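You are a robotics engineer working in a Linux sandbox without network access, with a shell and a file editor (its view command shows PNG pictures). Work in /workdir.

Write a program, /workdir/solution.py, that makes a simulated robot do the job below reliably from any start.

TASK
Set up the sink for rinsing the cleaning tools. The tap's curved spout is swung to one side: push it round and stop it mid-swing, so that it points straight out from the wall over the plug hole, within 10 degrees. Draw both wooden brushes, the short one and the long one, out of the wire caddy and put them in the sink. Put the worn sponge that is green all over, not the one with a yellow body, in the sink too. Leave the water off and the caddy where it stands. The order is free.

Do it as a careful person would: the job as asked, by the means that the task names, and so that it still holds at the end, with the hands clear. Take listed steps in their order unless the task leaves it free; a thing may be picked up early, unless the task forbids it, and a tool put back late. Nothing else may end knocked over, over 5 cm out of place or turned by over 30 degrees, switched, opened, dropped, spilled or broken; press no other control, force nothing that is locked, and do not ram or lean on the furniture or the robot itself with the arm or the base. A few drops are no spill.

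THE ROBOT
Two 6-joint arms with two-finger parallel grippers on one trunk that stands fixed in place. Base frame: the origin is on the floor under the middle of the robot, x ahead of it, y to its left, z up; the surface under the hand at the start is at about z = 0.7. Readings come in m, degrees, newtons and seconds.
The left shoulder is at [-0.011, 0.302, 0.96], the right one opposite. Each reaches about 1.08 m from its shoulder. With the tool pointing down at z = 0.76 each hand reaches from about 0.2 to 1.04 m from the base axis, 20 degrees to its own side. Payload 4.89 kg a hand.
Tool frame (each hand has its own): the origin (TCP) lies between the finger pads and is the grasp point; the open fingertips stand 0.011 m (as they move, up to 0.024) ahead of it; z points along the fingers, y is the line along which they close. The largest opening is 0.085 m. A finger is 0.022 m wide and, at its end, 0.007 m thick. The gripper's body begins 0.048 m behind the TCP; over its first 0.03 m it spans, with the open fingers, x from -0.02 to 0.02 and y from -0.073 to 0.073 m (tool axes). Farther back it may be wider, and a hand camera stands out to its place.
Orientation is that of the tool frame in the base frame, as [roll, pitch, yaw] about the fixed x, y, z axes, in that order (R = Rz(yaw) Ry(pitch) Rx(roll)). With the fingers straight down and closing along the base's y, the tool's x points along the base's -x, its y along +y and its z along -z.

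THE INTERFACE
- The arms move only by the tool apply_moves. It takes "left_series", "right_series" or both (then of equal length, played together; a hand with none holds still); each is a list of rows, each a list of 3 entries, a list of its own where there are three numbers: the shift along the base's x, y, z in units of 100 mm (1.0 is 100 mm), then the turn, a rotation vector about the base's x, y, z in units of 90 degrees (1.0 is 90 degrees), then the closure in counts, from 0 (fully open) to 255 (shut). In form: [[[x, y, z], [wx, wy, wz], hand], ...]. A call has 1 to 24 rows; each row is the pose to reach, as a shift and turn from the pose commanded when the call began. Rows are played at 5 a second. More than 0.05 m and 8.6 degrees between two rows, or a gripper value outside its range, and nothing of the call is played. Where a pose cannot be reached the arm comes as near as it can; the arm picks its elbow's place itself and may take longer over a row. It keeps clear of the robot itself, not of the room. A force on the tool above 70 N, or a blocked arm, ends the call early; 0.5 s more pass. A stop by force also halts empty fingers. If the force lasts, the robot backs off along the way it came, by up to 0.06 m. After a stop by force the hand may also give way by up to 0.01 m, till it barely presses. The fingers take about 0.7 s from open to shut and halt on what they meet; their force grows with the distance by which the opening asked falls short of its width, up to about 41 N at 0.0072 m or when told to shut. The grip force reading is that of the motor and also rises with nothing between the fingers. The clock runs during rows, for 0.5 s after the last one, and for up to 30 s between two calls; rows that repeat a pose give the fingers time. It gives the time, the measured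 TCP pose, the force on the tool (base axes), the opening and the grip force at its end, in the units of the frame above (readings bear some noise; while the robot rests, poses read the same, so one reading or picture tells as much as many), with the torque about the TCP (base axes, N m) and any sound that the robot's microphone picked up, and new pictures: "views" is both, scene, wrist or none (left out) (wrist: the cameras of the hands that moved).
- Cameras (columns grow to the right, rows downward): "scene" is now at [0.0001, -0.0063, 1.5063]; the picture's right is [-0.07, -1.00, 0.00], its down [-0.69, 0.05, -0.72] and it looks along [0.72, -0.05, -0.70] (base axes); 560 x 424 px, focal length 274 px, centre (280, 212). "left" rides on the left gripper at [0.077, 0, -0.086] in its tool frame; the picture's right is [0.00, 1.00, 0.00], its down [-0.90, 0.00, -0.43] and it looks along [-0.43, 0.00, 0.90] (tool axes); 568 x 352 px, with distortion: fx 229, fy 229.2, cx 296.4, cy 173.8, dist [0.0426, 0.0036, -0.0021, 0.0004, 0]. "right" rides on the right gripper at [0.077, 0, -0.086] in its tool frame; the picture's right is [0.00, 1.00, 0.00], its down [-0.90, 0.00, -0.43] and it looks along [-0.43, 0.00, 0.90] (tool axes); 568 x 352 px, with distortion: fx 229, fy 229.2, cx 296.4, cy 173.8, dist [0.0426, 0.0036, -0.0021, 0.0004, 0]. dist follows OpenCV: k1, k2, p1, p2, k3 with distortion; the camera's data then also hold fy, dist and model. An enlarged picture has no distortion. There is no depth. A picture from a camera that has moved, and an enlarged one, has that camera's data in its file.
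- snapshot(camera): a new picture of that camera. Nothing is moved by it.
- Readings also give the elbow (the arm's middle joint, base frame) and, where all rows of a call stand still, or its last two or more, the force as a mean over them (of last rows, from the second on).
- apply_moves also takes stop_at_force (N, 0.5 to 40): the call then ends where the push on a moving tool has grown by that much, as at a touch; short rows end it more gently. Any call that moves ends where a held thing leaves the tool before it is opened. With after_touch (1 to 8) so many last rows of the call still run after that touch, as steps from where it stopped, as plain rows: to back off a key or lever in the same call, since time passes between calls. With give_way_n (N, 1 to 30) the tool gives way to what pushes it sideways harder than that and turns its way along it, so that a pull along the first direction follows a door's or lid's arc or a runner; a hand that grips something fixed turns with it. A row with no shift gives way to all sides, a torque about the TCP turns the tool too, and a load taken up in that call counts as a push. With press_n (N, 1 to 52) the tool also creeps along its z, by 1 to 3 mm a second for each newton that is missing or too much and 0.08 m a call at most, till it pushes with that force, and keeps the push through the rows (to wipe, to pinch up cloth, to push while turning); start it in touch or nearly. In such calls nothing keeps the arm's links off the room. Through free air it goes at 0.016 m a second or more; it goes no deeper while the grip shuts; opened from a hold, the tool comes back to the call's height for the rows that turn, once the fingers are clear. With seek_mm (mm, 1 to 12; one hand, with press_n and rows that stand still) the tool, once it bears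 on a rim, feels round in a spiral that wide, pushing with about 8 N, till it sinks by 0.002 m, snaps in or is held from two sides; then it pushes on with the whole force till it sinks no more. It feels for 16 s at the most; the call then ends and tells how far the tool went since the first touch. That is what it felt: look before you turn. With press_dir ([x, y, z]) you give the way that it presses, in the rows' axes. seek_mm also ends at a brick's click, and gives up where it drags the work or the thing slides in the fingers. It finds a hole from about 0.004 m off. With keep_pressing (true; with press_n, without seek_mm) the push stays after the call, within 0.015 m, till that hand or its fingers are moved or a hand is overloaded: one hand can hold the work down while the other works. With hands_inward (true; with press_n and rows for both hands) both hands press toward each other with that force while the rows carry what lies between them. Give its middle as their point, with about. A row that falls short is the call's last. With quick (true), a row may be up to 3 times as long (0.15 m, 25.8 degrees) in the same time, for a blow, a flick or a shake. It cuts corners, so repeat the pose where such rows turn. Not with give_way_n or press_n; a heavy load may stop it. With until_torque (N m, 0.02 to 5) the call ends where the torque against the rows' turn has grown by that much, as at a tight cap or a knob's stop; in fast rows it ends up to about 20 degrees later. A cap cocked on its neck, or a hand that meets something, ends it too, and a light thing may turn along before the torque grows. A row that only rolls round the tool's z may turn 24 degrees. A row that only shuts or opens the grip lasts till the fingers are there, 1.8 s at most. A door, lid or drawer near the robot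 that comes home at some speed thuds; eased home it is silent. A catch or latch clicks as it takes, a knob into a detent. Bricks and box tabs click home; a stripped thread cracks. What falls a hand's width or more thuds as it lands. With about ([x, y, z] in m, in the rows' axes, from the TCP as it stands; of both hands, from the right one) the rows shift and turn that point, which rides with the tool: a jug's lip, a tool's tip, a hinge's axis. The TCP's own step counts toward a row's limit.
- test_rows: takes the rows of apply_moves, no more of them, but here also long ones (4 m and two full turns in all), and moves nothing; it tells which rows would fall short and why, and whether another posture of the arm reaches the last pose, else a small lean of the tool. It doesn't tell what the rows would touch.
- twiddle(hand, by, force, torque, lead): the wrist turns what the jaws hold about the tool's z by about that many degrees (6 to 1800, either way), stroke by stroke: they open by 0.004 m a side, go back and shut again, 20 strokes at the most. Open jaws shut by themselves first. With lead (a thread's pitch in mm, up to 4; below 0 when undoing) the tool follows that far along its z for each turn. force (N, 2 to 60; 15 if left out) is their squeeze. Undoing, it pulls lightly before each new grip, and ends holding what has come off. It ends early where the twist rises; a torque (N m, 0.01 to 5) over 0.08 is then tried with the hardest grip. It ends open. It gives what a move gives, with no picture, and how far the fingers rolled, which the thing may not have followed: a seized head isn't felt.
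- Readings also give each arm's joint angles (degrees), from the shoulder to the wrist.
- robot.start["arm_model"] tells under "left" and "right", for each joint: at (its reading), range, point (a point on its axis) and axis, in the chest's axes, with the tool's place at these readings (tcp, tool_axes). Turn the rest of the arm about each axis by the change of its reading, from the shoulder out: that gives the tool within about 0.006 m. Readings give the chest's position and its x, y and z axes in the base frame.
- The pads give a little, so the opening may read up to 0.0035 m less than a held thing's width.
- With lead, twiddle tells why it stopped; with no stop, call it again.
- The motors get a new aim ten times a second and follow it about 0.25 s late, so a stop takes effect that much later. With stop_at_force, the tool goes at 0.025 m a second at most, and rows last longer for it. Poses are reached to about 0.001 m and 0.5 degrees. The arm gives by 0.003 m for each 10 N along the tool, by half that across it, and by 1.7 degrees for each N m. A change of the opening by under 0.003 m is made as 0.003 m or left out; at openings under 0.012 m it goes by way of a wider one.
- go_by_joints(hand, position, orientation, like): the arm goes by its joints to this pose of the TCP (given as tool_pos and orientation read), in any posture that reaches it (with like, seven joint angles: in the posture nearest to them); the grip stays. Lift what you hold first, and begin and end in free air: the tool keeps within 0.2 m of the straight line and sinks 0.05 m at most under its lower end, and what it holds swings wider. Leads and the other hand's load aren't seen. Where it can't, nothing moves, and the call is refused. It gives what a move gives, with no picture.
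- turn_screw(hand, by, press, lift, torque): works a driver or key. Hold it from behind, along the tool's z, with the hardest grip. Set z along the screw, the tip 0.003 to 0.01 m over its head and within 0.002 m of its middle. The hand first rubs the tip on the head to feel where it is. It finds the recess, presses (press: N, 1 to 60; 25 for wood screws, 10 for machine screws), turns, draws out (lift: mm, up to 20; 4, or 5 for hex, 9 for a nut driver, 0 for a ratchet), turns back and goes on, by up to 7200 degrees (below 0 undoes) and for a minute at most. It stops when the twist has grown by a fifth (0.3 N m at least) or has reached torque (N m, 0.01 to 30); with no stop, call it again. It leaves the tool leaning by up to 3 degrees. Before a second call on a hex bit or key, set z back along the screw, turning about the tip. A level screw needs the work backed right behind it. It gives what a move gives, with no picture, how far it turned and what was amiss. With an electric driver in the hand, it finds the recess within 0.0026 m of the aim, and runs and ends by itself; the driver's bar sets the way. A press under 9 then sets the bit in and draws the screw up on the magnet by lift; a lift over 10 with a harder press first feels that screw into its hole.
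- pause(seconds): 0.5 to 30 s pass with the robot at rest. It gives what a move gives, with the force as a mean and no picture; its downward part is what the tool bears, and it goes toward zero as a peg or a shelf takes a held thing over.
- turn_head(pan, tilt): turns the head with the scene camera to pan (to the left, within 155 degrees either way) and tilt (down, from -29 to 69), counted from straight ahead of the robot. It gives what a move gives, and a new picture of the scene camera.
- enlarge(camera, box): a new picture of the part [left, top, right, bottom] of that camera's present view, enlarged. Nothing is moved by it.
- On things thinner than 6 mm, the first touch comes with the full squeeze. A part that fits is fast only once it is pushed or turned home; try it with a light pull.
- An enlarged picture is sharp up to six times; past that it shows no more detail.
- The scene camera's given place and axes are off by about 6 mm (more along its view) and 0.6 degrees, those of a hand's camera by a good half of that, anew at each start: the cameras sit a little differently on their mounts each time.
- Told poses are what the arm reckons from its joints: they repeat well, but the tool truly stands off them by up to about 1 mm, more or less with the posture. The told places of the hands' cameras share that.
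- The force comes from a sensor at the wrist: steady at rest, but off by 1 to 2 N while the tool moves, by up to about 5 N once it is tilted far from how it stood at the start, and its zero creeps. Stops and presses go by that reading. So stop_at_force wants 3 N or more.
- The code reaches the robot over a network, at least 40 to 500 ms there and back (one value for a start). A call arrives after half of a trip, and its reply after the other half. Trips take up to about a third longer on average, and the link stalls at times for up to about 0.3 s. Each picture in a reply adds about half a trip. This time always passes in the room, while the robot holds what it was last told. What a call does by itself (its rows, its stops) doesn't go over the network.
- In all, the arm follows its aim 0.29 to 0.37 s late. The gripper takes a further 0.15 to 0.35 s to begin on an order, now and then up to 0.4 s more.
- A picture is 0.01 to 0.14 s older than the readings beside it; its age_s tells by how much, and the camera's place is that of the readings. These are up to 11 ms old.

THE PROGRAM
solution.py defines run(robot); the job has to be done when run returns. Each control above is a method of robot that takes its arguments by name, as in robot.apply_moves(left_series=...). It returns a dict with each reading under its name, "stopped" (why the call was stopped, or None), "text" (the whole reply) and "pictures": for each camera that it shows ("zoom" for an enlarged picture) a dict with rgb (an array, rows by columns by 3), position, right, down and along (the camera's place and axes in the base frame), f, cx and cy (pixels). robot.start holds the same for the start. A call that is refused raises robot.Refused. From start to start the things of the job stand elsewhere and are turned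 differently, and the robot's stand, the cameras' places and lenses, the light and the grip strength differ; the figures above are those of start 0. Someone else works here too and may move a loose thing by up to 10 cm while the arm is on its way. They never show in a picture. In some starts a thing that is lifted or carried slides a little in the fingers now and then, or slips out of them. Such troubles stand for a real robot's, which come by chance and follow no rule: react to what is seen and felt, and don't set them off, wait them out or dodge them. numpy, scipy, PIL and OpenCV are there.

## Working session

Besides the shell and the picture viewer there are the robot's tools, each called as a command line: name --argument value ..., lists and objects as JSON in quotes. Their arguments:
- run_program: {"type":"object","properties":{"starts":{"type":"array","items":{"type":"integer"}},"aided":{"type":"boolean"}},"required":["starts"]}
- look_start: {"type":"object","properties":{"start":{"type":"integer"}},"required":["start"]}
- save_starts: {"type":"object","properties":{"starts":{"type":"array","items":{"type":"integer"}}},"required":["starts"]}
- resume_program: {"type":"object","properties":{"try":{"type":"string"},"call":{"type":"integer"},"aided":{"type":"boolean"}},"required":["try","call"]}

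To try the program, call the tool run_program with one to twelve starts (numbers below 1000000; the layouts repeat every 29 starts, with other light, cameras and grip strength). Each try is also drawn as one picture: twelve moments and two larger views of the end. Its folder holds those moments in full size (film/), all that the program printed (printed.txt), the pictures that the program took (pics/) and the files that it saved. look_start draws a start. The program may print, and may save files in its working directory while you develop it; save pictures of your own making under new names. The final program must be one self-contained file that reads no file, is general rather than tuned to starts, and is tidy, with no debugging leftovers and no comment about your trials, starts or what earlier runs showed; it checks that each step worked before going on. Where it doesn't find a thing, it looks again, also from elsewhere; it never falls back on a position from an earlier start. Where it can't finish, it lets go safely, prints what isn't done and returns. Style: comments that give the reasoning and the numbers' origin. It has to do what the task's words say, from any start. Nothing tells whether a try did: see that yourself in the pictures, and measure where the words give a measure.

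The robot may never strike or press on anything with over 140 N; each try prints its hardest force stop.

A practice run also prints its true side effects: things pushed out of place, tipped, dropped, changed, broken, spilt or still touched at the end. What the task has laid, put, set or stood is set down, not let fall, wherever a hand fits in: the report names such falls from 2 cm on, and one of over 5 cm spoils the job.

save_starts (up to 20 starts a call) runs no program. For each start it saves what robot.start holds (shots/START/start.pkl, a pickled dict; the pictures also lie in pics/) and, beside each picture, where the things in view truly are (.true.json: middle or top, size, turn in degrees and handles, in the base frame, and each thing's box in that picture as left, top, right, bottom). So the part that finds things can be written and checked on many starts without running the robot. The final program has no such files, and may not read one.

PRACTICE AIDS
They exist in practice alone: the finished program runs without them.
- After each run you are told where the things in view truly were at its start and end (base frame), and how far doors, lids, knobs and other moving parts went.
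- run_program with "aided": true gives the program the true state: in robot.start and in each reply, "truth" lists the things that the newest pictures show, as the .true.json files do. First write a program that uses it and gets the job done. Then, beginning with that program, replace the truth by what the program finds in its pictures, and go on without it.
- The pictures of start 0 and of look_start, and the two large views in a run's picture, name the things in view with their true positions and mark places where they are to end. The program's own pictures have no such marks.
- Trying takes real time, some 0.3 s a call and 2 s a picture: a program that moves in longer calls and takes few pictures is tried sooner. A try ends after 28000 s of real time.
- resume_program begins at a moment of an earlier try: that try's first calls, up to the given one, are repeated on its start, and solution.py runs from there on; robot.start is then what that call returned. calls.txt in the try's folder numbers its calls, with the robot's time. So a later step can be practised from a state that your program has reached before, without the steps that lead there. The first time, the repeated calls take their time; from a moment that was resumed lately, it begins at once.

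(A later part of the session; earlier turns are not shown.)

```bash
cd /workdir && wc -l solution.py && sed -n 1,400p solution.py
```

```text
803 solution.py
"""Set up the sink for rinsing: centre the spout, lay both brushes and the green sponge in the bowl.

The head camera finds the sink and the sponge roughly. Whatever is touched is first measured from
close by with a hand camera, by fitting its outline to the pictures. The right hand deals with the
spout and the brushes, the left one with the sponge. Lengths are in metres and angles in degrees, in
the base frame. The sizes of the furniture and the things come from triangulation in hand-camera
pictures, those of the gripper from the robot's description.
"""
from collections import namedtuple

import cv2
import numpy as np
from scipy.spatial.transform import Rotation

UP = np.array([0.0, 0.0, 1.0])
FINGERS_DOWN = np.diag([-1.0, 1.0, -1.0])
WIDE_OPEN = 0.085
ATTEMPTS = 3

COUNTER_Z, BOWL_Z = 0.90, 0.70
# Edges of the bowl's opening and of the steel rim, from the bowl's middle: (ahead), (to the left).
BOWL = ((-0.22, 0.22), (-0.365, 0.365))
RIM = ((-0.245, 0.305), (-0.40, 0.40))
# The tap stands on the rim, this far behind the bowl's middle; its spout ends in a hanging head.
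TAP_BEHIND = 0.257
SPOUT_REACH, SPOUT_HEAD_RADIUS, SPOUT_HEAD_Z = 0.192, 0.015, 1.12
SPONGE = (0.092, 0.061, 0.03)
# In fit_sponge the green sponge scores 0.15 to 0.2, stains on the counter or the steel under 0.09.
SPONGE_SEEN = 0.11

# radius: of the handle; grip_z, free: middle and length of its bare stretch above the caddy's
# perforated plate; plate_z: height of the plate there; sunk: how far the handle reaches below it;
# tip_over: lean that takes its head away from the brush behind; lane: its place across the bowl.
Brush = namedtuple("Brush", "name radius grip_z free plate_z sunk tip_over lane")
SHORT = Brush("short brush", 0.008, 1.004, 0.03, 0.978, 0.06, 8, -0.22)
LONG = Brush("long brush", 0.0065, 1.035, 0.04, 0.995, 0.08, 0, -0.12)


class Trouble(Exception):
    """A step did not go as planned."""


def turn(axes, degrees):
    return Rotation.from_euler(axes, degrees, degrees=True).as_matrix()


def unit(v):
    return v / np.maximum(np.linalg.norm(v, axis=-1, keepdims=True), 1e-9)


def ramp(value, low, high):
    """0 at low, 1 at high and beyond."""
    return np.clip((value - low) / (high - low), 0, 1)


def plane(xs, ys, z):
    x, y = np.meshgrid(xs, ys, indexing="ij")
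    return np.stack([x, y, np.full_like(x, z)], -1)


def heading(degrees):
    a = np.radians(degrees)
    return np.stack([np.cos(a), np.sin(a), np.zeros_like(a)], -1)


def tip_length(opening):
    """How far the fingertips stand ahead of the TCP: 0.011 open, 0.024 shut, on an arc between."""
    return 0.024 - 0.013 * (opening / WIDE_OPEN) ** 2


def fingertips(opening):
    """Outer corners of the fingertips (0.022 wide, 0.007 thick) in the tool frame."""
    return plane([-0.011, 0.011], [-opening / 2 - 0.007, opening / 2 + 0.007], tip_length(opening)).reshape(-1, 3)


# ---------------------------------------------------------------- seeing

class View:
    """A picture that is read at points of the room.

    Colours are logarithms, so that their differences do not depend on the exposure. What lies outside
    the picture or behind the fingers reads as NaN.
    """

    def __init__(self, picture, hand=None):
        self.eye = np.array(picture["position"], float)
        self.axes = np.array([picture[k] for k in ("right", "down", "along")], float)
        self.f = np.array([picture["f"], picture.get("fy", picture["f"])])
        self.centre = np.array([picture["cx"], picture["cy"]])
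        self.dist = np.array(picture.get("dist", np.zeros(5)), float)
        # The blur and the 6 grey levels keep the grain of dark parts from reading as colour.
        self.log = np.log(cv2.GaussianBlur(np.asarray(picture["rgb"], np.float32), (0, 0), 0.8) + 6)
        if hand is not None:
            self.eye = hand.position + hand.rotation @ hand.lens
            self.log -= hand.cast
            self.blank_fingers(hand)

    def blank_fingers(self, hand):
        inner, tip = hand.width / 2, tip_length(hand.width) + 0.001
        root = tip - 0.041
        pad = 0.012, ((inner - 0.001, tip), (inner + 0.009, tip), (inner - 0.001, root), (inner + 0.022, root))
        link = 0.02, ((inner + 0.002, root), (inner + 0.022, root), (inner + 0.035, -0.06), (0.02, -0.07))
        for half, outline in (pad, link):
            for side in (-1, 1):
                corners = np.array([(x, side * y, z) for x in (-half, half) for y, z in outline])
                hull = cv2.convexHull(self.pixels(hand.position + corners @ hand.rotation.T).astype(np.int32))
                cv2.fillConvexPoly(self.log, hull, (np.nan,) * 3)

    def pixels(self, points):
        q = (points - self.eye) @ self.axes.T
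        depth = np.maximum(q[..., 2], 1e-3)
        x, y = q[..., 0] / depth, q[..., 1] / depth
        k1, k2, p1, p2, k3 = self.dist
        r = x * x + y * y
        gain = 1 + r * (k1 + r * (k2 + r * k3))
        bent = (x * gain + 2 * p1 * x * y + p2 * (r + 2 * x * x), y * gain + p1 * (r + 2 * y * y) + 2 * p2 * x * y)
        return np.clip(np.stack(bent, -1) * self.f + self.centre, -1e4, 1e4)

    def sample(self, points):
        pixels = self.pixels(points).astype(np.float32).reshape(-1, 2)
        # remap wants a two-dimensional map with fewer than 32768 rows and columns.
        block = np.pad(pixels, ((0, -len(pixels) % 1024), (0, 0))).reshape(-1, 1024, 2)
        colours = cv2.remap(self.log, block, None, cv2.INTER_LINEAR, borderValue=(np.nan,) * 3)
        return colours.reshape(-1, 3)[:len(pixels)].reshape(points.shape)

    def across(self, line, tangent):
        """The direction in which the picture shows the width of a rod that runs along the line."""
        return unit(np.cross(tangent, line - self.eye))


def contrast(a, b, cap):
    """Colour difference, capped so that a single strong edge cannot outweigh a whole outline."""
    return np.nan_to_num(np.minimum(np.linalg.norm(a - b, axis=-1), cap))


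def redness(log):
    """Against the wall: chrome about 0, the brush handles 0.08 to 0.18, the chopping board 0.5."""
    return log[..., 0] - log[..., 1]


def greenness(log):
    """Green above both red and blue; the 0.05 allows for the sponge's bluish shadows."""
    return np.minimum(log[..., 1] - log[..., 0], log[..., 1] - log[..., 2] + 0.05)


def search(score, middle, spans, steps):
    """Maximise score(trials, coarse) within the spans about the middle; gives the best and its score.

    A coarse grid can rank two peaks wrongly, so its four best are each refined before one is chosen.
    """
    def scan(middle, reach, steps, coarse):
        grid = np.stack(np.meshgrid(*[np.arange(-n, n + 1) for n in reach], indexing="ij"), -1)
        trials = middle + grid.reshape(-1, len(middle)) * steps
        return trials, np.concatenate([score(trials[i:i + 2000], coarse) for i in range(0, len(trials), 2000)])

    steps = np.array(steps, float)
    reach = np.ceil(np.array(spans) / steps - 1e-6).astype(int)
    grid, rough = scan(np.array(middle, float), reach, steps, True)
    peaks = []
    for _ in range(4):
        best = grid[rough.argmax()]
        rough[(np.abs(grid - best) < 2.5 * steps).all(1)] = -np.inf
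        for level in (2, 4, 8):
            trials, values = scan(best, np.where(reach > 0, 3, 0), steps / level, False)
            best = trials[values.argmax()]
        peaks.append((best, float(values.max())))
    return max(peaks, key=lambda peak: peak[1])


def fit_lens(view, hand):
    """Where the hand camera truly sits in the tool frame, from the dark pads' outline on a plain ground."""
    points, tangents = [], []
    for side in (-1, 1):
        y, tip = side * hand.width / 2, tip_length(hand.width)
        corners = np.array([(-0.011, y, tip - 0.035), (-0.011, y, tip), (0.011, y, tip),
                            (0.011, y + side * 0.007, tip), (0.011, y + side * 0.007, tip - 0.005)])
        for a, b in zip(corners, corners[1:]):
            points += list(np.linspace(a, b, 8)[1:-1])
            tangents += [side * unit(b - a)] * 6

    def score(trials, coarse):
        line = hand.position + (np.array(points) - trials[:, None]) @ hand.rotation.T
        out = view.across(line, np.array(tangents) @ hand.rotation.T) * (0.0016 if coarse else 0.0005)
        return np.nan_to_num(np.clip((view.sample(line + out) - view.sample(line - out)).mean(-1), -0.2, 0.6)).mean(1)

    offset, value = search(score, (0, 0, 0), (0.014, 0.012, 0.018), (0.002,) * 3)
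    return (view.eye - hand.position) @ hand.rotation + offset, value


def fit_sink(view):
    """Middle, yaw and score of the sink: its eight straight edges in the picture laid on the counter."""
    cell = 0.004
    flat = plane(np.arange(0.0, 1.2, cell), np.arange(-1.0, 1.0, cell), COUNTER_Z)
    best = (None, None, 0)
    for yaw in np.arange(-15, 15.1, 0.5):
        grid = flat @ turn("z", yaw).T
        top = view.sample(grid).mean(-1)
        score = 0
        for axis in (0, 1):
            step = np.nan_to_num(np.clip(np.roll(top, 1, axis) - np.roll(top, -1, axis), -0.3, 0.3))
            for box in (BOWL, RIM):
                low, high = box[1 - axis]
                size = [1, 1]
                size[axis] = round((high - low) / cell)
                line = np.abs(cv2.blur(step, tuple(size)))
                # Widened, since the head camera's place is only known to about 0.006.
                line = cv2.GaussianBlur(cv2.dilate(line, np.ones((3, 3))), (0, 0), 1)
                for side in box[axis]:
                    shift = (-round(side / cell), -round((low + high) / 2 / cell))
                    score = score + np.roll(line, shift, (axis, 1 - axis)) / 8
        i = np.unravel_index(score.argmax(), score.shape)
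        if score[i] > best[2]:
            best = (grid[i] * (1, 1, 0), yaw, score[i])
    return best


def fit_tap(views, near, slack):
    """Foot, swing and score of the tap: a cone, a column, a half-circle arch and a hanging head."""
    # Each point of its centre line: way out, height over the counter, the line's slope, and radius.
    column = [(0, z, 0, 1, np.interp(z, (0, 0.185), (0.0286, 0.0123))) for z in np.linspace(0.015, 0.25, 11)]
    bend = SPOUT_REACH / 2
    arch = [(bend * (1 - np.cos(a)), 0.2505 + bend * np.sin(a), np.sin(a), np.cos(a), 0.0123)
            for a in np.radians(np.linspace(10, 170, 12))]
    head = [(SPOUT_REACH, z, 0, 1, radius) for z, radius in np.linspace((0.2, 0.016), (0.25, 0.0135), 10)]
    out, high, slope_out, slope_high, radius = np.array(column + arch + head).T[..., None]

    def score(trials, coarse):
        foot = np.c_[trials[:, :2], np.full(len(trials), COUNTER_Z)][:, None]
        way = -heading(trials[:, 2])[:, None]
        line, tangent = foot + out * way + high * UP, slope_out * way + slope_high * UP
        gap = 0.004 if coarse else 0.002
        total = 0
        for view in views:
            across = view.across(line, tangent)
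            # The chopping board behind has sharp edges too, but it is red where the tap is grey.
            red = np.maximum(*(redness(view.sample(line + side * radius / 2)) for side in (across, -across)))
            chrome = np.nan_to_num(ramp(red, 0.35, 0.2))
            for side in (across, -across):
                inner, outer = view.sample(line + side * (radius - gap)), view.sample(line + side * (radius + gap))
                total = total + (chrome * contrast(inner, outer, 0.5)).mean(1)
        return total / (2 * len(views))

    best, value = search(score, (near[0], near[1], 0), (slack, slack, 75), (0.008, 0.005, 2.5))
    return np.r_[best[:2], 0], best[2], value


def fit_standing(views, brush, near, slack):
    """Grip point, axis and score of an upright handle: pale wood with darker things on either side."""
    def score(trials, coarse):
        middle = np.c_[trials[:, :2], np.full(len(trials), brush.grip_z)][:, None]
        axis = unit(np.c_[trials[:, 2:], np.ones(len(trials))])[:, None]
        line = middle + np.linspace(-brush.free / 2, brush.free / 2, 9)[:, None] * axis
        # The narrow gap fixes the edges, and with them the depth; the wide one allows for the taper.
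        gaps = np.array([0.0035] if coarse else [0.0007, 0.002])[:, None, None, None]
        total = 1
        for view in views:
            across = view.across(line, axis)
            # Wood is told from chrome on the centre line: a lit edge can be as white as chrome.
            wood = ramp(redness(view.sample(line)), 0.01, 0.06)
            for side in (across, -across):
                inner = view.sample(line + side * (brush.radius - gaps))
                outer = view.sample(line + side * (brush.radius + gaps))
                brighter = np.clip(inner[..., 1] - outer[..., 1], 0, 0.8) * ramp(redness(inner), 0.45, 0.3)
                total = total * np.nan_to_num(wood * brighter).mean((0, 2))
        # A product, since every edge must be there. Lean along the view is hardly seen: prefer little.
        return total ** (0.5 / len(views)) * (1 - 0.5 * trials[:, 2] ** 2)

    best, value = search(score, (near[0], near[1], 0, 0), (*slack, 0.2, 0.45), (0.006, 0.003, 0.2, 0.15))
    return np.r_[best[:2], brush.grip_z], unit(np.r_[best[2:], 1]), value


def fit_lying(view, near, slack, allowed):
    """Middle, yaw and score of a lying handle: a stripe that is warmer in colour than both its sides."""
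    def score(trials, coarse):
        middle = np.c_[trials[:, :2], np.full(len(trials), near[2])]
        line = middle[:, None] + np.linspace(-0.04, 0.04, 7)[:, None] * heading(trials[:, 2])[:, None]
        aside = 0.014 * heading(trials[:, 2] + 90)[:, None]
        left, wood, right = (c[..., 0] - c[..., 2] for c in map(view.sample, (line + aside, line, line - aside)))
        return np.nan_to_num(np.clip(wood - np.maximum(left, right), -0.1, 0.25)).mean(1) * allowed(middle)

    best, value = search(score, (near[0], near[1], 0), (*slack, 85), (0.007, 0.007, 10))
    return np.r_[best[:2], near[2]], best[2], value


def green_patches(view, grid):
    """The greenest sponge-sized patches of a grid of 0.005 cells, except those with a yellow body beside."""
    top = view.sample(grid)
    seen = ~np.isnan(top[..., 0])
    if not seen.any():
        return []
    top = np.nan_to_num(top - np.median(top[seen], 0))
    green = cv2.blur(np.clip(greenness(top), -0.1, 0.25), (15, 15))
    # Yellow foam reads over 0.35 here, the stains of the green sponge about 0.2.
    yellow = cv2.blur(np.minimum(top[..., 0], top[..., 1]) - top[..., 2], (3, 3))
    green[cv2.dilate(yellow, np.ones((29, 29))) > 0.35] = 0
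    patches = []
    while green.max() > 0.035 and len(patches) < 6:
        i = np.unravel_index(green.argmax(), green.shape)
        patches.append(grid[i])
        green[np.linalg.norm(grid - grid[i], axis=-1) < 0.12] = 0
    return patches


def fit_sponge(view, near, floor, slack):
    """Middle, yaw and score of a green block of the sponge's size that lies at the height floor."""
    length, width, height = SPONGE
    # Only the straight parts of the sides: the corners are rounded.
    xs, ys = np.linspace(-0.38, 0.38, 6) * length, np.linspace(-0.34, 0.34, 4) * width
    rim = np.array([(s * length / 2, y, s, 0) for s in (-1, 1) for y in ys]
                   + [(x, s * width / 2, 0, s) for s in (-1, 1) for x in xs])
    face = plane(xs, ys, 0).reshape(-1, 3)
    reach = np.arange(-0.15, 0.15, 0.01)
    around = greenness(view.sample(plane(near[0] + reach, near[1] + reach, floor)))
    if np.isnan(around).all():
        return near, 0, 0
    grey = np.nanmedian(around)

    def score(trials, coarse):
        along, across = heading(trials[:, 2])[:, None], heading(trials[:, 2] + 90)[:, None]
        middle = np.c_[trials[:, :2], np.full(len(trials), floor + height)][:, None]
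        top = middle + face[:, :1] * along + face[:, 1:2] * across
        edge = middle + rim[:, :1] * along + rim[:, 1:2] * across
        normal = rim[:, 2:3] * along + rim[:, 3:] * across
        # Where a side faces the camera, the outline is its lower edge.
        edge[..., 2] -= 0.9 * height * (((view.eye - edge) * normal).sum(-1) > 0)
        gap = 0.004 if coarse else 0.002
        inner, outer = view.sample(edge - gap * normal), view.sample(edge + gap * normal)
        step = np.nan_to_num(np.clip(greenness(inner) - greenness(outer), -0.1, 0.15))
        fill = np.nan_to_num(np.clip(greenness(view.sample(top)) - grey, -0.1, 0.15))
        return 0.5 * step.mean(1) + 0.7 * fill.mean(1) + 0.5 * contrast(inner, outer, 0.25).mean(1)

    best, value = search(score, (near[0], near[1], 0), (slack, slack, 85), (0.004, 0.004, 7.5))
    return np.r_[best[:2], floor + height / 2], (best[2] + 90) % 180 - 90, value


# ---------------------------------------------------------------- moving

class Hand:
    """One arm with its gripper and camera. A pose is (position, rotation matrix) of the TCP."""

    def __init__(self, robot, side):
        self.robot, self.side = robot, side
        self.sign = 1 if side == "left" else -1
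        self.closure = 0
        # The camera's described place and a neutral colour cast, until both have been measured.
        self.lens, self.cast = np.array([0.077, 0, -0.086]), np.zeros(3, np.float32)
        self.read(robot.start)

    def read(self, reply):
        self.position = np.array(reply[self.side + "_tool_pos"], float)
        self.rotation = turn("xyz", reply[self.side + "_orientation"])
        self.width = reply[self.side + "_grip_width"]
        self.squeeze = reply[self.side + "_gripper_force"]

    def holds(self):
        """Empty fingers either shut fully or, if told to stop short, rest with no force."""
        return self.closure > 0 and self.width > 0.006 and self.squeeze > 2

    def shoulder_angle(self, position, rotation):
        """First joint's angle for a pose, by the arm model: the wrist lies 0.242 behind the TCP and
        0.134 beside the arm's plane, which turns about an upright axis at (0.06, +-0.42).
        Below about -23 degrees the shoulder's housing swings into the counter's edge."""
        wrist = position - 0.242 * rotation[:, 2]
        ahead, inward = wrist[0] - 0.06, 0.42 - self.sign * wrist[1]
        return np.degrees(np.arctan2(inward, ahead) - np.arcsin(min(1, 0.134 / np.hypot(ahead, inward))))

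    def row(self, position, rotation):
        swing = Rotation.from_matrix(rotation @ self.rotation.T).as_rotvec(degrees=True)
        return [((position - self.position) * 10).tolist(), (swing / 90).tolist(), self.closure]

    def play(self, rows, **options):
        reply = self.robot.apply_moves(**{self.side + "_series": rows}, **options)
        self.read(reply)
        return reply["stopped"]

    def move(self, *way, step=0.035, touch=None):
        """Go through the poses in straight lines. With touch (N), tell whether such a push ended it."""
        poses, (here, facing) = [], (self.position, self.rotation)
        for position, rotation in way:
            swing = Rotation.from_matrix(rotation @ facing.T).as_rotvec(degrees=True)
            # A row may be 0.05 and 8.6 degrees at most.
            count = int(max(np.linalg.norm(position - here) / step, np.linalg.norm(swing) / 7)) + 1
            poses += [(here + (position - here) * t, Rotation.from_rotvec(swing * t, degrees=True).as_matrix() @ facing)
                      for t in np.arange(1, count + 1) / count]
            here, facing = position, rotation
        if min(self.shoulder_angle(*pose) for pose in poses) < -21:
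            raise Trouble(f"the {self.side} shoulder would meet the counter")
        options = {"stop_at_force": touch} if touch else {}
        for first in range(0, len(poses), 24):
            stopped = self.play([self.row(*pose) for pose in poses[first:first + 24]], **options)
            if stopped and touch and "as much as was asked" in stopped:
                return True
            if stopped:
                raise Trouble(stopped)
        if np.linalg.norm(self.position - here) > 0.008:
            raise Trouble(f"the {self.side} hand fell short of its pose")
        return False

    def shift(self, by, **options):
        return self.move((self.position + by, self.rotation), **options)
```

```bash
cd /workdir && sed -n 401,800p solution.py
```

```text
    def grip(self, opening, rise=0.0):
        """Drive the fingers to the opening, while the hand rises by so much."""
        self.closure = round(255 * (1 - opening / WIDE_OPEN))
        self.play([self.row(self.position + rise * UP, self.rotation)] * 4)

    def picture(self):
        return self.robot.snapshot(camera=self.side)["pictures"][self.side]

    def look(self, at=None):
        """The hand camera's view; with at, the part round that point, enlarged twice."""
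        view = View(self.picture(), self)
        if at is None:
            return view
        half = np.array(view.log.shape[1::-1]) // 4
        middle = np.clip(view.pixels(at), half, half * 3).astype(int)
        box = [*(middle - half).tolist(), *(middle + half).tolist()]
        return View(self.robot.enlarge(camera=self.side, box=box)["pictures"]["zoom"], self)

    def calibrate(self):
        """Measure the camera's seat and colour cast with the bare wall, above the tap, behind the fingers.

        The described seat can be 0.01 off, more than the room left beside a brush's handle.
        """
        self.grip(WIDE_OPEN)
        for aside, pitch in ((0.32, 65), (0.25, 80)):
            self.move((np.array([0.5, self.sign * aside, 1.33]), turn("y", -pitch) @ FINGERS_DOWN))
            view = View(self.picture())
            wall = np.median(view.log.reshape(-1, 3), 0)
            self.cast = wall - wall.mean()
            lens, value = fit_lens(view, self)
            # A whole outline scores about 0.5, one of which a finger is missing half of that.
            if value > 0.3:
                self.lens = lens
                return

    def park(self):
        """High above the counter and to the side, out of the head camera's sight of it."""
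        self.move((np.array([0.45, self.sign * 0.32, 1.27]), FINGERS_DOWN))


# ---------------------------------------------------------------- the job

class Job:
    def __init__(self, robot):
        self.robot = robot
        self.left, self.right = Hand(robot, "left"), Hand(robot, "right")
        self.sink = self.yaw = self.tap = None
        self.spout_centred = False
        self.laid = []

    def at(self, ahead, left, z):
        """A point given from the bowl's middle, along and across the way to the wall."""
        return self.sink + turn("z", self.yaw) @ (ahead, left, z)

    def facing(self, pitch, yaw=0):
        """Fingers tilted by pitch from straight down towards the wall."""
        return turn("z", self.yaw + yaw) @ turn("y", -pitch) @ FINGERS_DOWN

    def over_bowl(self, points, margin=0.0):
        local = (points - self.sink) @ turn("z", self.yaw)
        return (np.abs(local[..., :2]) < np.array(BOWL)[:, 1] - margin).all(-1)

    def head_views(self):
        for pan, tilt in ((0, 45), (25, 48), (-25, 48)):
            yield View(self.robot.turn_head(pan=pan, tilt=tilt)["pictures"]["scene"])

    def bowl_views(self, hand):
        """Views of the bowl's floor from the hand's own side of the spout. The camera looks 25 degrees
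        ahead of the fingers, so these lean back a little."""
        for ahead, aside, pitch in ((-0.04, 0.17, -10), (-0.08, 0.21, 0), (0.0, 0.15, -20)):
            hand.move((self.at(ahead, hand.sign * aside, 1.0), self.facing(pitch)))
            yield hand.look()

    def get_ready(self):
        for hand in (self.left, self.right):
            hand.calibrate()
            hand.park()
        # The sink's outline scores about 0.2, less in flat light; other edges reach half of that.
        fits = []
        for view in self.head_views():
            fits.append(fit_sink(view))
            self.sink, self.yaw, value = max(fits, key=lambda fit: fit[2])
            if value > 0.15:
                break
        if value < 0.11:
            raise Trouble("the sink is not in sight")

    # ------------------------------------------------------------ the spout

    def measure_spout(self):
        """The spout's swing from straight out, seen from two places or more in front of it."""
        hand, views = self.right, []
        # The head camera places the tap within about 0.03. Once it is found, its foot is kept.
        near, slack = self.at(TAP_BEHIND, 0, 0), 0.05 if self.tap is None else 0
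        for left, z in ((-0.12, 1.13), (0.03, 1.13), (-0.05, 1.17), (0.0, 1.10)):
            hand.move((self.at(-0.02, left, z), self.facing(70)))
            views.append(hand.look())
            if len(views) > 1:
                foot, angle, value = fit_tap(views[-3:], near, slack)
                # The tap's whole outline scores 0.3 to 0.4, a little less in a blurred picture.
                if value > 0.23:
                    # Seen from close by, the tap places the bowl better than the head camera does.
                    self.tap, self.sink = foot, foot - TAP_BEHIND * heading(self.yaw)
                    return angle - self.yaw
        raise Trouble("the tap is not in sight")

    def centre_spout(self):
        """Put the open fingers astride the spout's head and push it along its arc with one of them."""
        hand, rotation = self.right, self.facing(70)

        def astride(angle, back=0.0, aside=0.0):
            head = self.tap - SPOUT_REACH * heading(self.yaw + angle) + SPOUT_HEAD_Z * UP
            return head + rotation @ (0, aside, -back), rotation

        hand.grip(WIDE_OPEN)
        for _ in range(3):
            angle = self.measure_spout()
            # 10 degrees are allowed; the measure is good to about 2.
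            if abs(angle) < 4:
                self.spout_centred = True
                return
            hand.move(astride(angle, back=0.06))
            if hand.move(astride(angle), touch=6):
                raise Trouble("the fingers met the spout's head")
            # The hand runs this far ahead of the head when the trailing finger bears on it.
            aside = np.sign(angle) * (WIDE_OPEN / 2 - SPOUT_HEAD_RADIUS - 0.001)
            # The spout turns with about 1 N; 15 N would mean that it is blocked.
            hand.move(*[astride(a, aside=aside) for a in np.linspace(angle, 0, 11)], touch=15)
            hand.shift(-aside * rotation[:, 1], step=0.01)
            hand.shift(-0.07 * rotation[:, 2])
        raise Trouble("the spout does not stay over the plug hole")

    # ------------------------------------------------------------ the brushes

    def find_standing(self, brush):
        """Grip point and axis of the brush in the caddy, right of the tap; None if it is not there."""
        hand, views = self.right, []
        near = self.tap + turn("z", self.yaw) @ (0.02, -0.19, brush.grip_z)
        # Sideways first and then ahead: a slanting way would hook the spout's head with a finger.
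        hand.move(*[(self.at(ahead, -0.17, 1.10), self.facing(66)) for ahead in (-0.03, 0.07)])
        # The views close in on one point, 24 degrees apart: any wider, and the wrist would touch the
        # spout on one side or the shoulder the counter on the other.
        for yaw, height in ((2, 0.01), (-22, 0.01), (-4, 0.03), (-18, 0.03)):
            rotation = self.facing(66, yaw)
            hand.move((near - 0.13 * rotation[:, 2] + height * UP, rotation))
            views.append(hand.look(near))
            if len(views) % 2 == 0:
                middle, axis, value = fit_standing(views[-2:], brush, near, (0.08, 0.09))
                # The long brush's handle can pass for the short one's, but it goes on above it.
                rival = fit_standing(views[-2:], LONG, middle, (0.006, 0.015))[2] if brush is SHORT else 0
                # A handle scores about 0.6, or 0.4 with one side in shade; the caddy's wires 0.2.
                if value > max(0.3, rival):
                    return middle, axis
        return None

    def draw(self, brush, middle, axis):
        """Grip the handle from the front and draw it out of its hole. Gives its axis in the tool frame."""
        hand, square = self.right, turn("z", self.yaw)
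        forward, left, up = square.T @ axis
        # The pads follow a sideways lean as far as the room beside the tap's lever allows.
        roll = np.clip(-np.degrees(np.arctan2(left, up)), -15, 15)
        # Nearly level fingers fit between the slanted plate and the brush's head; at more than
        # about 80 degrees the wrist would sink to the counter.
        rotation = square @ turn("x", roll) @ turn("y", -73) @ FINGERS_DOWN
        hand.grip(0.05)
        hand.move((middle - 0.07 * rotation[:, 2], rotation))
        seen, _, value = fit_standing([hand.look()], brush, middle, (0, 0.006))
        if value < 0.25:
            raise Trouble(f"the {brush.name} is no longer where it was seen")
        # The handle is taken 0.01 ahead of the TCP, so that the fingertips stay off the plate behind it.
        if hand.move((seen - 0.01 * rotation[:, 2], rotation), touch=5):
            raise Trouble(f"the fingers met something in front of the {brush.name}")
        hand.grip(0)
        if abs(hand.width - 2 * brush.radius) > 0.005:
            raise Trouble(f"the fingers missed the {brush.name}")
        # Set it upright by turning it about the hole, then pull along the handle: the light caddy
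        # slides under 2 to 3 N. The foot ends 0.04 above the plate, in case it slides in the fingers.
        hole = seen - axis * (brush.grip_z - brush.plate_z) / up
        swing = square @ turn("y", -brush.tip_over) @ turn("x", -roll) @ square.T
        axis = swing @ square @ unit(np.array([np.clip(forward, -0.3, 0.3), -np.sin(np.radians(roll)), 1]))
        upright = hole + swing @ (hand.position - hole)
        hand.move(*[(upright + rise * axis, swing @ rotation) for rise in (0.015, brush.sunk + 0.04)], step=0.008)
        hand.shift(-0.08 * heading(self.yaw) + 0.01 * UP, step=0.02)
        if not hand.holds():
            raise Trouble(f"the {brush.name} slipped out of the fingers")
        return hand.rotation.T @ axis

    def lower_into_bowl(self, hand, spot, rotation):
        """Carry the held thing over the rim and lower it until it rests on the bowl's floor."""
        hand.move((spot + 0.98 * UP, rotation), (spot + (BOWL_Z + 0.13) * UP, rotation))
        # 4 N is just above the wander of the force reading. The bare fingertips may meet the steel
        # first, so the last stretch, from 0.008 above it to 0.004 beyond, goes at 0.005 a second.
        floor = BOWL_Z - (fingertips(hand.width) @ rotation[2]).min()
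        if not hand.move((spot + (floor + 0.008) * UP, rotation), touch=4):
            hand.shift(-0.012 * UP, step=0.001, touch=4)

    def brush_in_bowl(self):
        """Whether a handle lies on the bowl's floor, apart from any that was seen there before."""
        def allowed(points):
            apart = [np.linalg.norm(points - other, axis=-1) > 0.06 for other in self.laid]
            return np.all([self.over_bowl(points, 0.01)] + apart, 0)

        for view in self.bowl_views(self.right):
            middle, _, value = fit_lying(view, self.at(0, 0, BOWL_Z + 0.02), (0.22, 0.36), allowed)
            # Wood on steel scores the full 0.25; gleams on the bare floor stay under 0.1.
            if value > 0.13:
                self.laid.append(middle)
                return True
        return False

    def move_brush(self, brush):
        hand = self.right
        if not self.spout_centred:
            self.centre_spout()
        hand.grip(WIDE_OPEN)
        standing = self.find_standing(brush)
        if standing:
            held = self.draw(brush, *standing)
            # Lay it level and pointing at the wall, its thick head 6 degrees higher than the handle's end.
            pitch = np.degrees(np.arctan2(held[2], -held[0])) + 6
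            self.lower_into_bowl(hand, self.at(-0.04, brush.lane, 0), self.facing(pitch))
            hand.grip(0.055)
            hand.shift((1.0 - hand.position[2]) * UP)
        # A brush that slipped out on the way has most likely landed in the bowl as well.
        if not self.brush_in_bowl():
            raise Trouble(f"the {brush.name} is neither in the caddy nor in the bowl")

    # ------------------------------------------------------------ the sponge

    def counter_views(self):
        """Views of the counter left of the tap: from the head first, then from the left hand above it."""
        yield from self.head_views()
        for ahead in (-0.15, 0.05):
            self.left.move((self.at(ahead, 0.45, 1.2), self.facing(-10)))
            yield self.left.look()

    def spot_sponge(self):
        """Places on the counter, on the left hand's side of the tap, where something like the sponge is seen."""
        grid = self.sink + plane(np.arange(-0.34, 0.4, 0.005), np.arange(0.15, 0.8, 0.005), COUNTER_Z + SPONGE[2] / 2)
        for view in self.counter_views():
            fits = [fit_sponge(view, patch, COUNTER_Z, 0.05) for patch in green_patches(view, grid)]
            for middle, yaw, value in sorted(fits, key=lambda fit: -fit[2]):
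                if value > SPONGE_SEEN and not self.over_bowl(middle):
                    yield middle, yaw

    def plan_pinch(self, middle, yaw):
        """The pose, and its spin about the upright, that has the open fingers astride the sponge's width.

        The dish rack stands just beyond the sponge, so hand and camera are to reach as little as possible
        to that side. Rolling helps, but lifts one finger, which then catches only the sponge's top edge.
        """
        hand, outward = self.left, heading(self.yaw + 90)
        body = np.vstack([plane([-0.02, 0.02], [-0.073, 0.073], -0.048).reshape(-1, 3),
                          [(0.1, -0.025, -0.07), (0.1, 0.025, -0.07)]])
        plans = []
        for spin in (yaw, yaw + 180, yaw - 180):
            # Half of the 0.012 that the open fingers have to spare goes into keeping off the rack.
            across = heading(spin + 90)
            centre = middle - 0.006 * across * (across @ outward)
            for pitch in range(-45, 46, 5):
                for roll in range(-18, 19, 3):
                    rotation = turn("xyz", (roll, pitch, spin)) @ FINGERS_DOWN
                    lowest = (fingertips(WIDE_OPEN) @ rotation[2]).min()
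                    position = np.r_[centre[:2], COUNTER_Z + 0.004 - lowest]
                    shoulder = min(hand.shoulder_angle(position - b * rotation[:, 2], rotation) for b in (0, 0.13))
                    # The last joint reads shoulder + spin, and is kept within half a turn.
                    if shoulder > -18 and abs(shoulder + spin) < 160:
                        overhang = max(((position - middle + body @ rotation.T) @ outward).max(), 0.055)
                        cost = 4000 * overhang + 0.05 * pitch ** 2 + 0.25 * roll ** 2 + 0.1 * abs(spin)
                        plans.append((cost, position, rotation, spin))
        if not plans:
            raise Trouble("the sponge lies out of the left hand's reach")
        return min(plans, key=lambda plan: plan[0])[1:]

    def close_in(self, middle, yaw):
        """Bring the fingers astride the sponge in three stages, looking again at each in case it has been
        moved. Gives the hand's spin, or None if no sponge is there."""
        hand, far, near = self.left, 0.13, 0.06
        back = far
        for _ in range(10):
            if back:
                position, rotation, spin = self.plan_pinch(middle, yaw)
                hand.move((position - back * rotation[:, 2], rotation))
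            elif hand.move((position, rotation), touch=5) and hand.position[2] > position[2] + 0.006:
                raise Trouble("the fingers met something beside the sponge")
            before = middle
            middle, yaw, value = fit_sponge(hand.look(), middle, COUNTER_Z, 0.13)
            moved = np.linalg.norm(middle - before)
            if value < SPONGE_SEEN or moved > 0.018:
                hand.shift((back - far) * rotation[:, 2])
                if value < SPONGE_SEEN:
                    return None
                back = far
            elif back == far:
                back = near
            elif back == near:
                position, back = position + middle - before, 0
            else:
                return spin
        raise Trouble("the sponge does not lie still")

    def release_sponge(self):
        """Open, and make sure that the soft sponge does not hang on a finger before the hand goes up."""
        hand = self.left
        for _ in range(3):
            hand.grip(WIDE_OPEN)
            # With the fingertips all but on the floor, it is pushed up off their edges.
            hand.shift((BOWL_Z + tip_length(WIDE_OPEN) + 0.003 - hand.position[2]) * UP, touch=6)
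            hand.shift(0.035 * UP, step=0.012)
            view = hand.look()
            lying, hanging = (fit_sponge(view, hand.position, BOWL_Z + z, 0.04)[2] for z in (0, 0.035))
            if lying > hanging:
                break
            hand.shift(-0.03 * UP, touch=6)
            hand.grip(SPONGE[1] - 0.005, rise=0.003)
        hand.grip(WIDE_OPEN)
        hand.shift((1.0 - hand.position[2]) * UP)

    def sponge_in_bowl(self):
        grid = self.sink + plane(np.arange(-0.22, 0.22, 0.005), np.arange(-0.365, 0.365, 0.005), BOWL_Z + SPONGE[2] / 2)
        for view in self.bowl_views(self.left):
            fits = [fit_sponge(view, patch, BOWL_Z, 0.05) for patch in green_patches(view, grid)]
            if any(value > SPONGE_SEEN for _, _, value in fits):
                return True
        return False

    def move_sponge(self):
        hand = self.left
        hand.grip(WIDE_OPEN)
        for middle, yaw in self.spot_sponge():
            spin = self.close_in(middle, yaw)
            if spin is None:
                hand.shift(-0.07 * hand.rotation[:, 2])
                hand.park()
                continue
            # A quarter less than its width holds it with about 6 N. The tips reach further as they
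            # close, so the hand rises to keep them 0.002 off the counter.
            opening = 0.75 * SPONGE[1]
            lowest = hand.position[2] + (fingertips(opening) @ hand.rotation[2]).min()
            hand.grip(opening, rise=max(0, COUNTER_Z + 0.002 - lowest))
            hand.shift(-0.08 * hand.rotation[:, 2], step=0.015)
            if not hand.holds():
                raise Trouble("the fingers missed the sponge")
            self.lower_into_bowl(hand, self.at(-0.04, 0.16, 0), turn("z", spin) @ FINGERS_DOWN)
            self.release_sponge()
            break
        if not self.sponge_in_bowl():
            raise Trouble("the green sponge is neither on the counter nor in the bowl")

    # ------------------------------------------------------------ when a step fails

    def back_off(self, hand):
        """Set down what the hand may hold, open it and take it out the way it points, to its parking place."""
        # Whatever went wrong may have swung the spout back in front of the caddy.
        self.spout_centred = False
        if hand.holds():
            if self.over_bowl(hand.position, 0.05):
                self.lower_into_bowl(hand, self.at(-0.04, hand.sign * 0.17, 0), self.facing(0))
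            else:
                hand.shift(-0.12 * UP, touch=3)
        hand.grip(min(WIDE_OPEN, hand.width + 0.02))
        if hand.position[2] < COUNTER_Z:
            hand.shift((1.0 - hand.position[2]) * UP)
        elif hand.position[2] < 1.2:
            hand.shift(-0.1 * hand.rotation[:, 2])
        hand.park()

    def attempt(self, hand, step, *arguments):
        """Try a step several times, each from a fresh look. Gives None, or why it failed in the end."""
        reason = None
        for _ in range(ATTEMPTS):
            try:
                if reason:
                    self.back_off(hand)
                step(*arguments)
                return None
            except (Trouble, self.robot.Refused) as trouble:
                reason = str(trouble)
        self.back_off(hand)
        return reason


def run(robot):
    job = Job(robot)
    # The swung spout is in the way of the caddy, and the short brush stands in front of the long one.
    steps = [("the spout is not over the plug hole", job.right, job.centre_spout),
             ("the short brush is not in the sink", job.right, job.move_brush, SHORT),
             ("the long brush is not in the sink", job.right, job.move_brush, LONG),
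             ("the green sponge is not in the sink", job.left, job.move_sponge),
             ("the spout has not stayed over the plug hole", job.right, job.centre_spout)]
    try:
        job.get_ready()
        while steps:
            undone, hand, *step = steps[0]
            reason = job.attempt(hand, *step)
            steps.pop(0)
            if reason:
                print(f"Not done: {undone} ({reason}).")
            if not steps or steps[0][1] is not hand:
```

```bash
cd /workdir && sed -n 801,1300p solution.py
```

```text
                hand.park()
    except (Trouble, robot.Refused) as trouble:
        print(f"Stopped ({trouble}). Not done: " + "; ".join(step[0] for step in steps) + ".")
```

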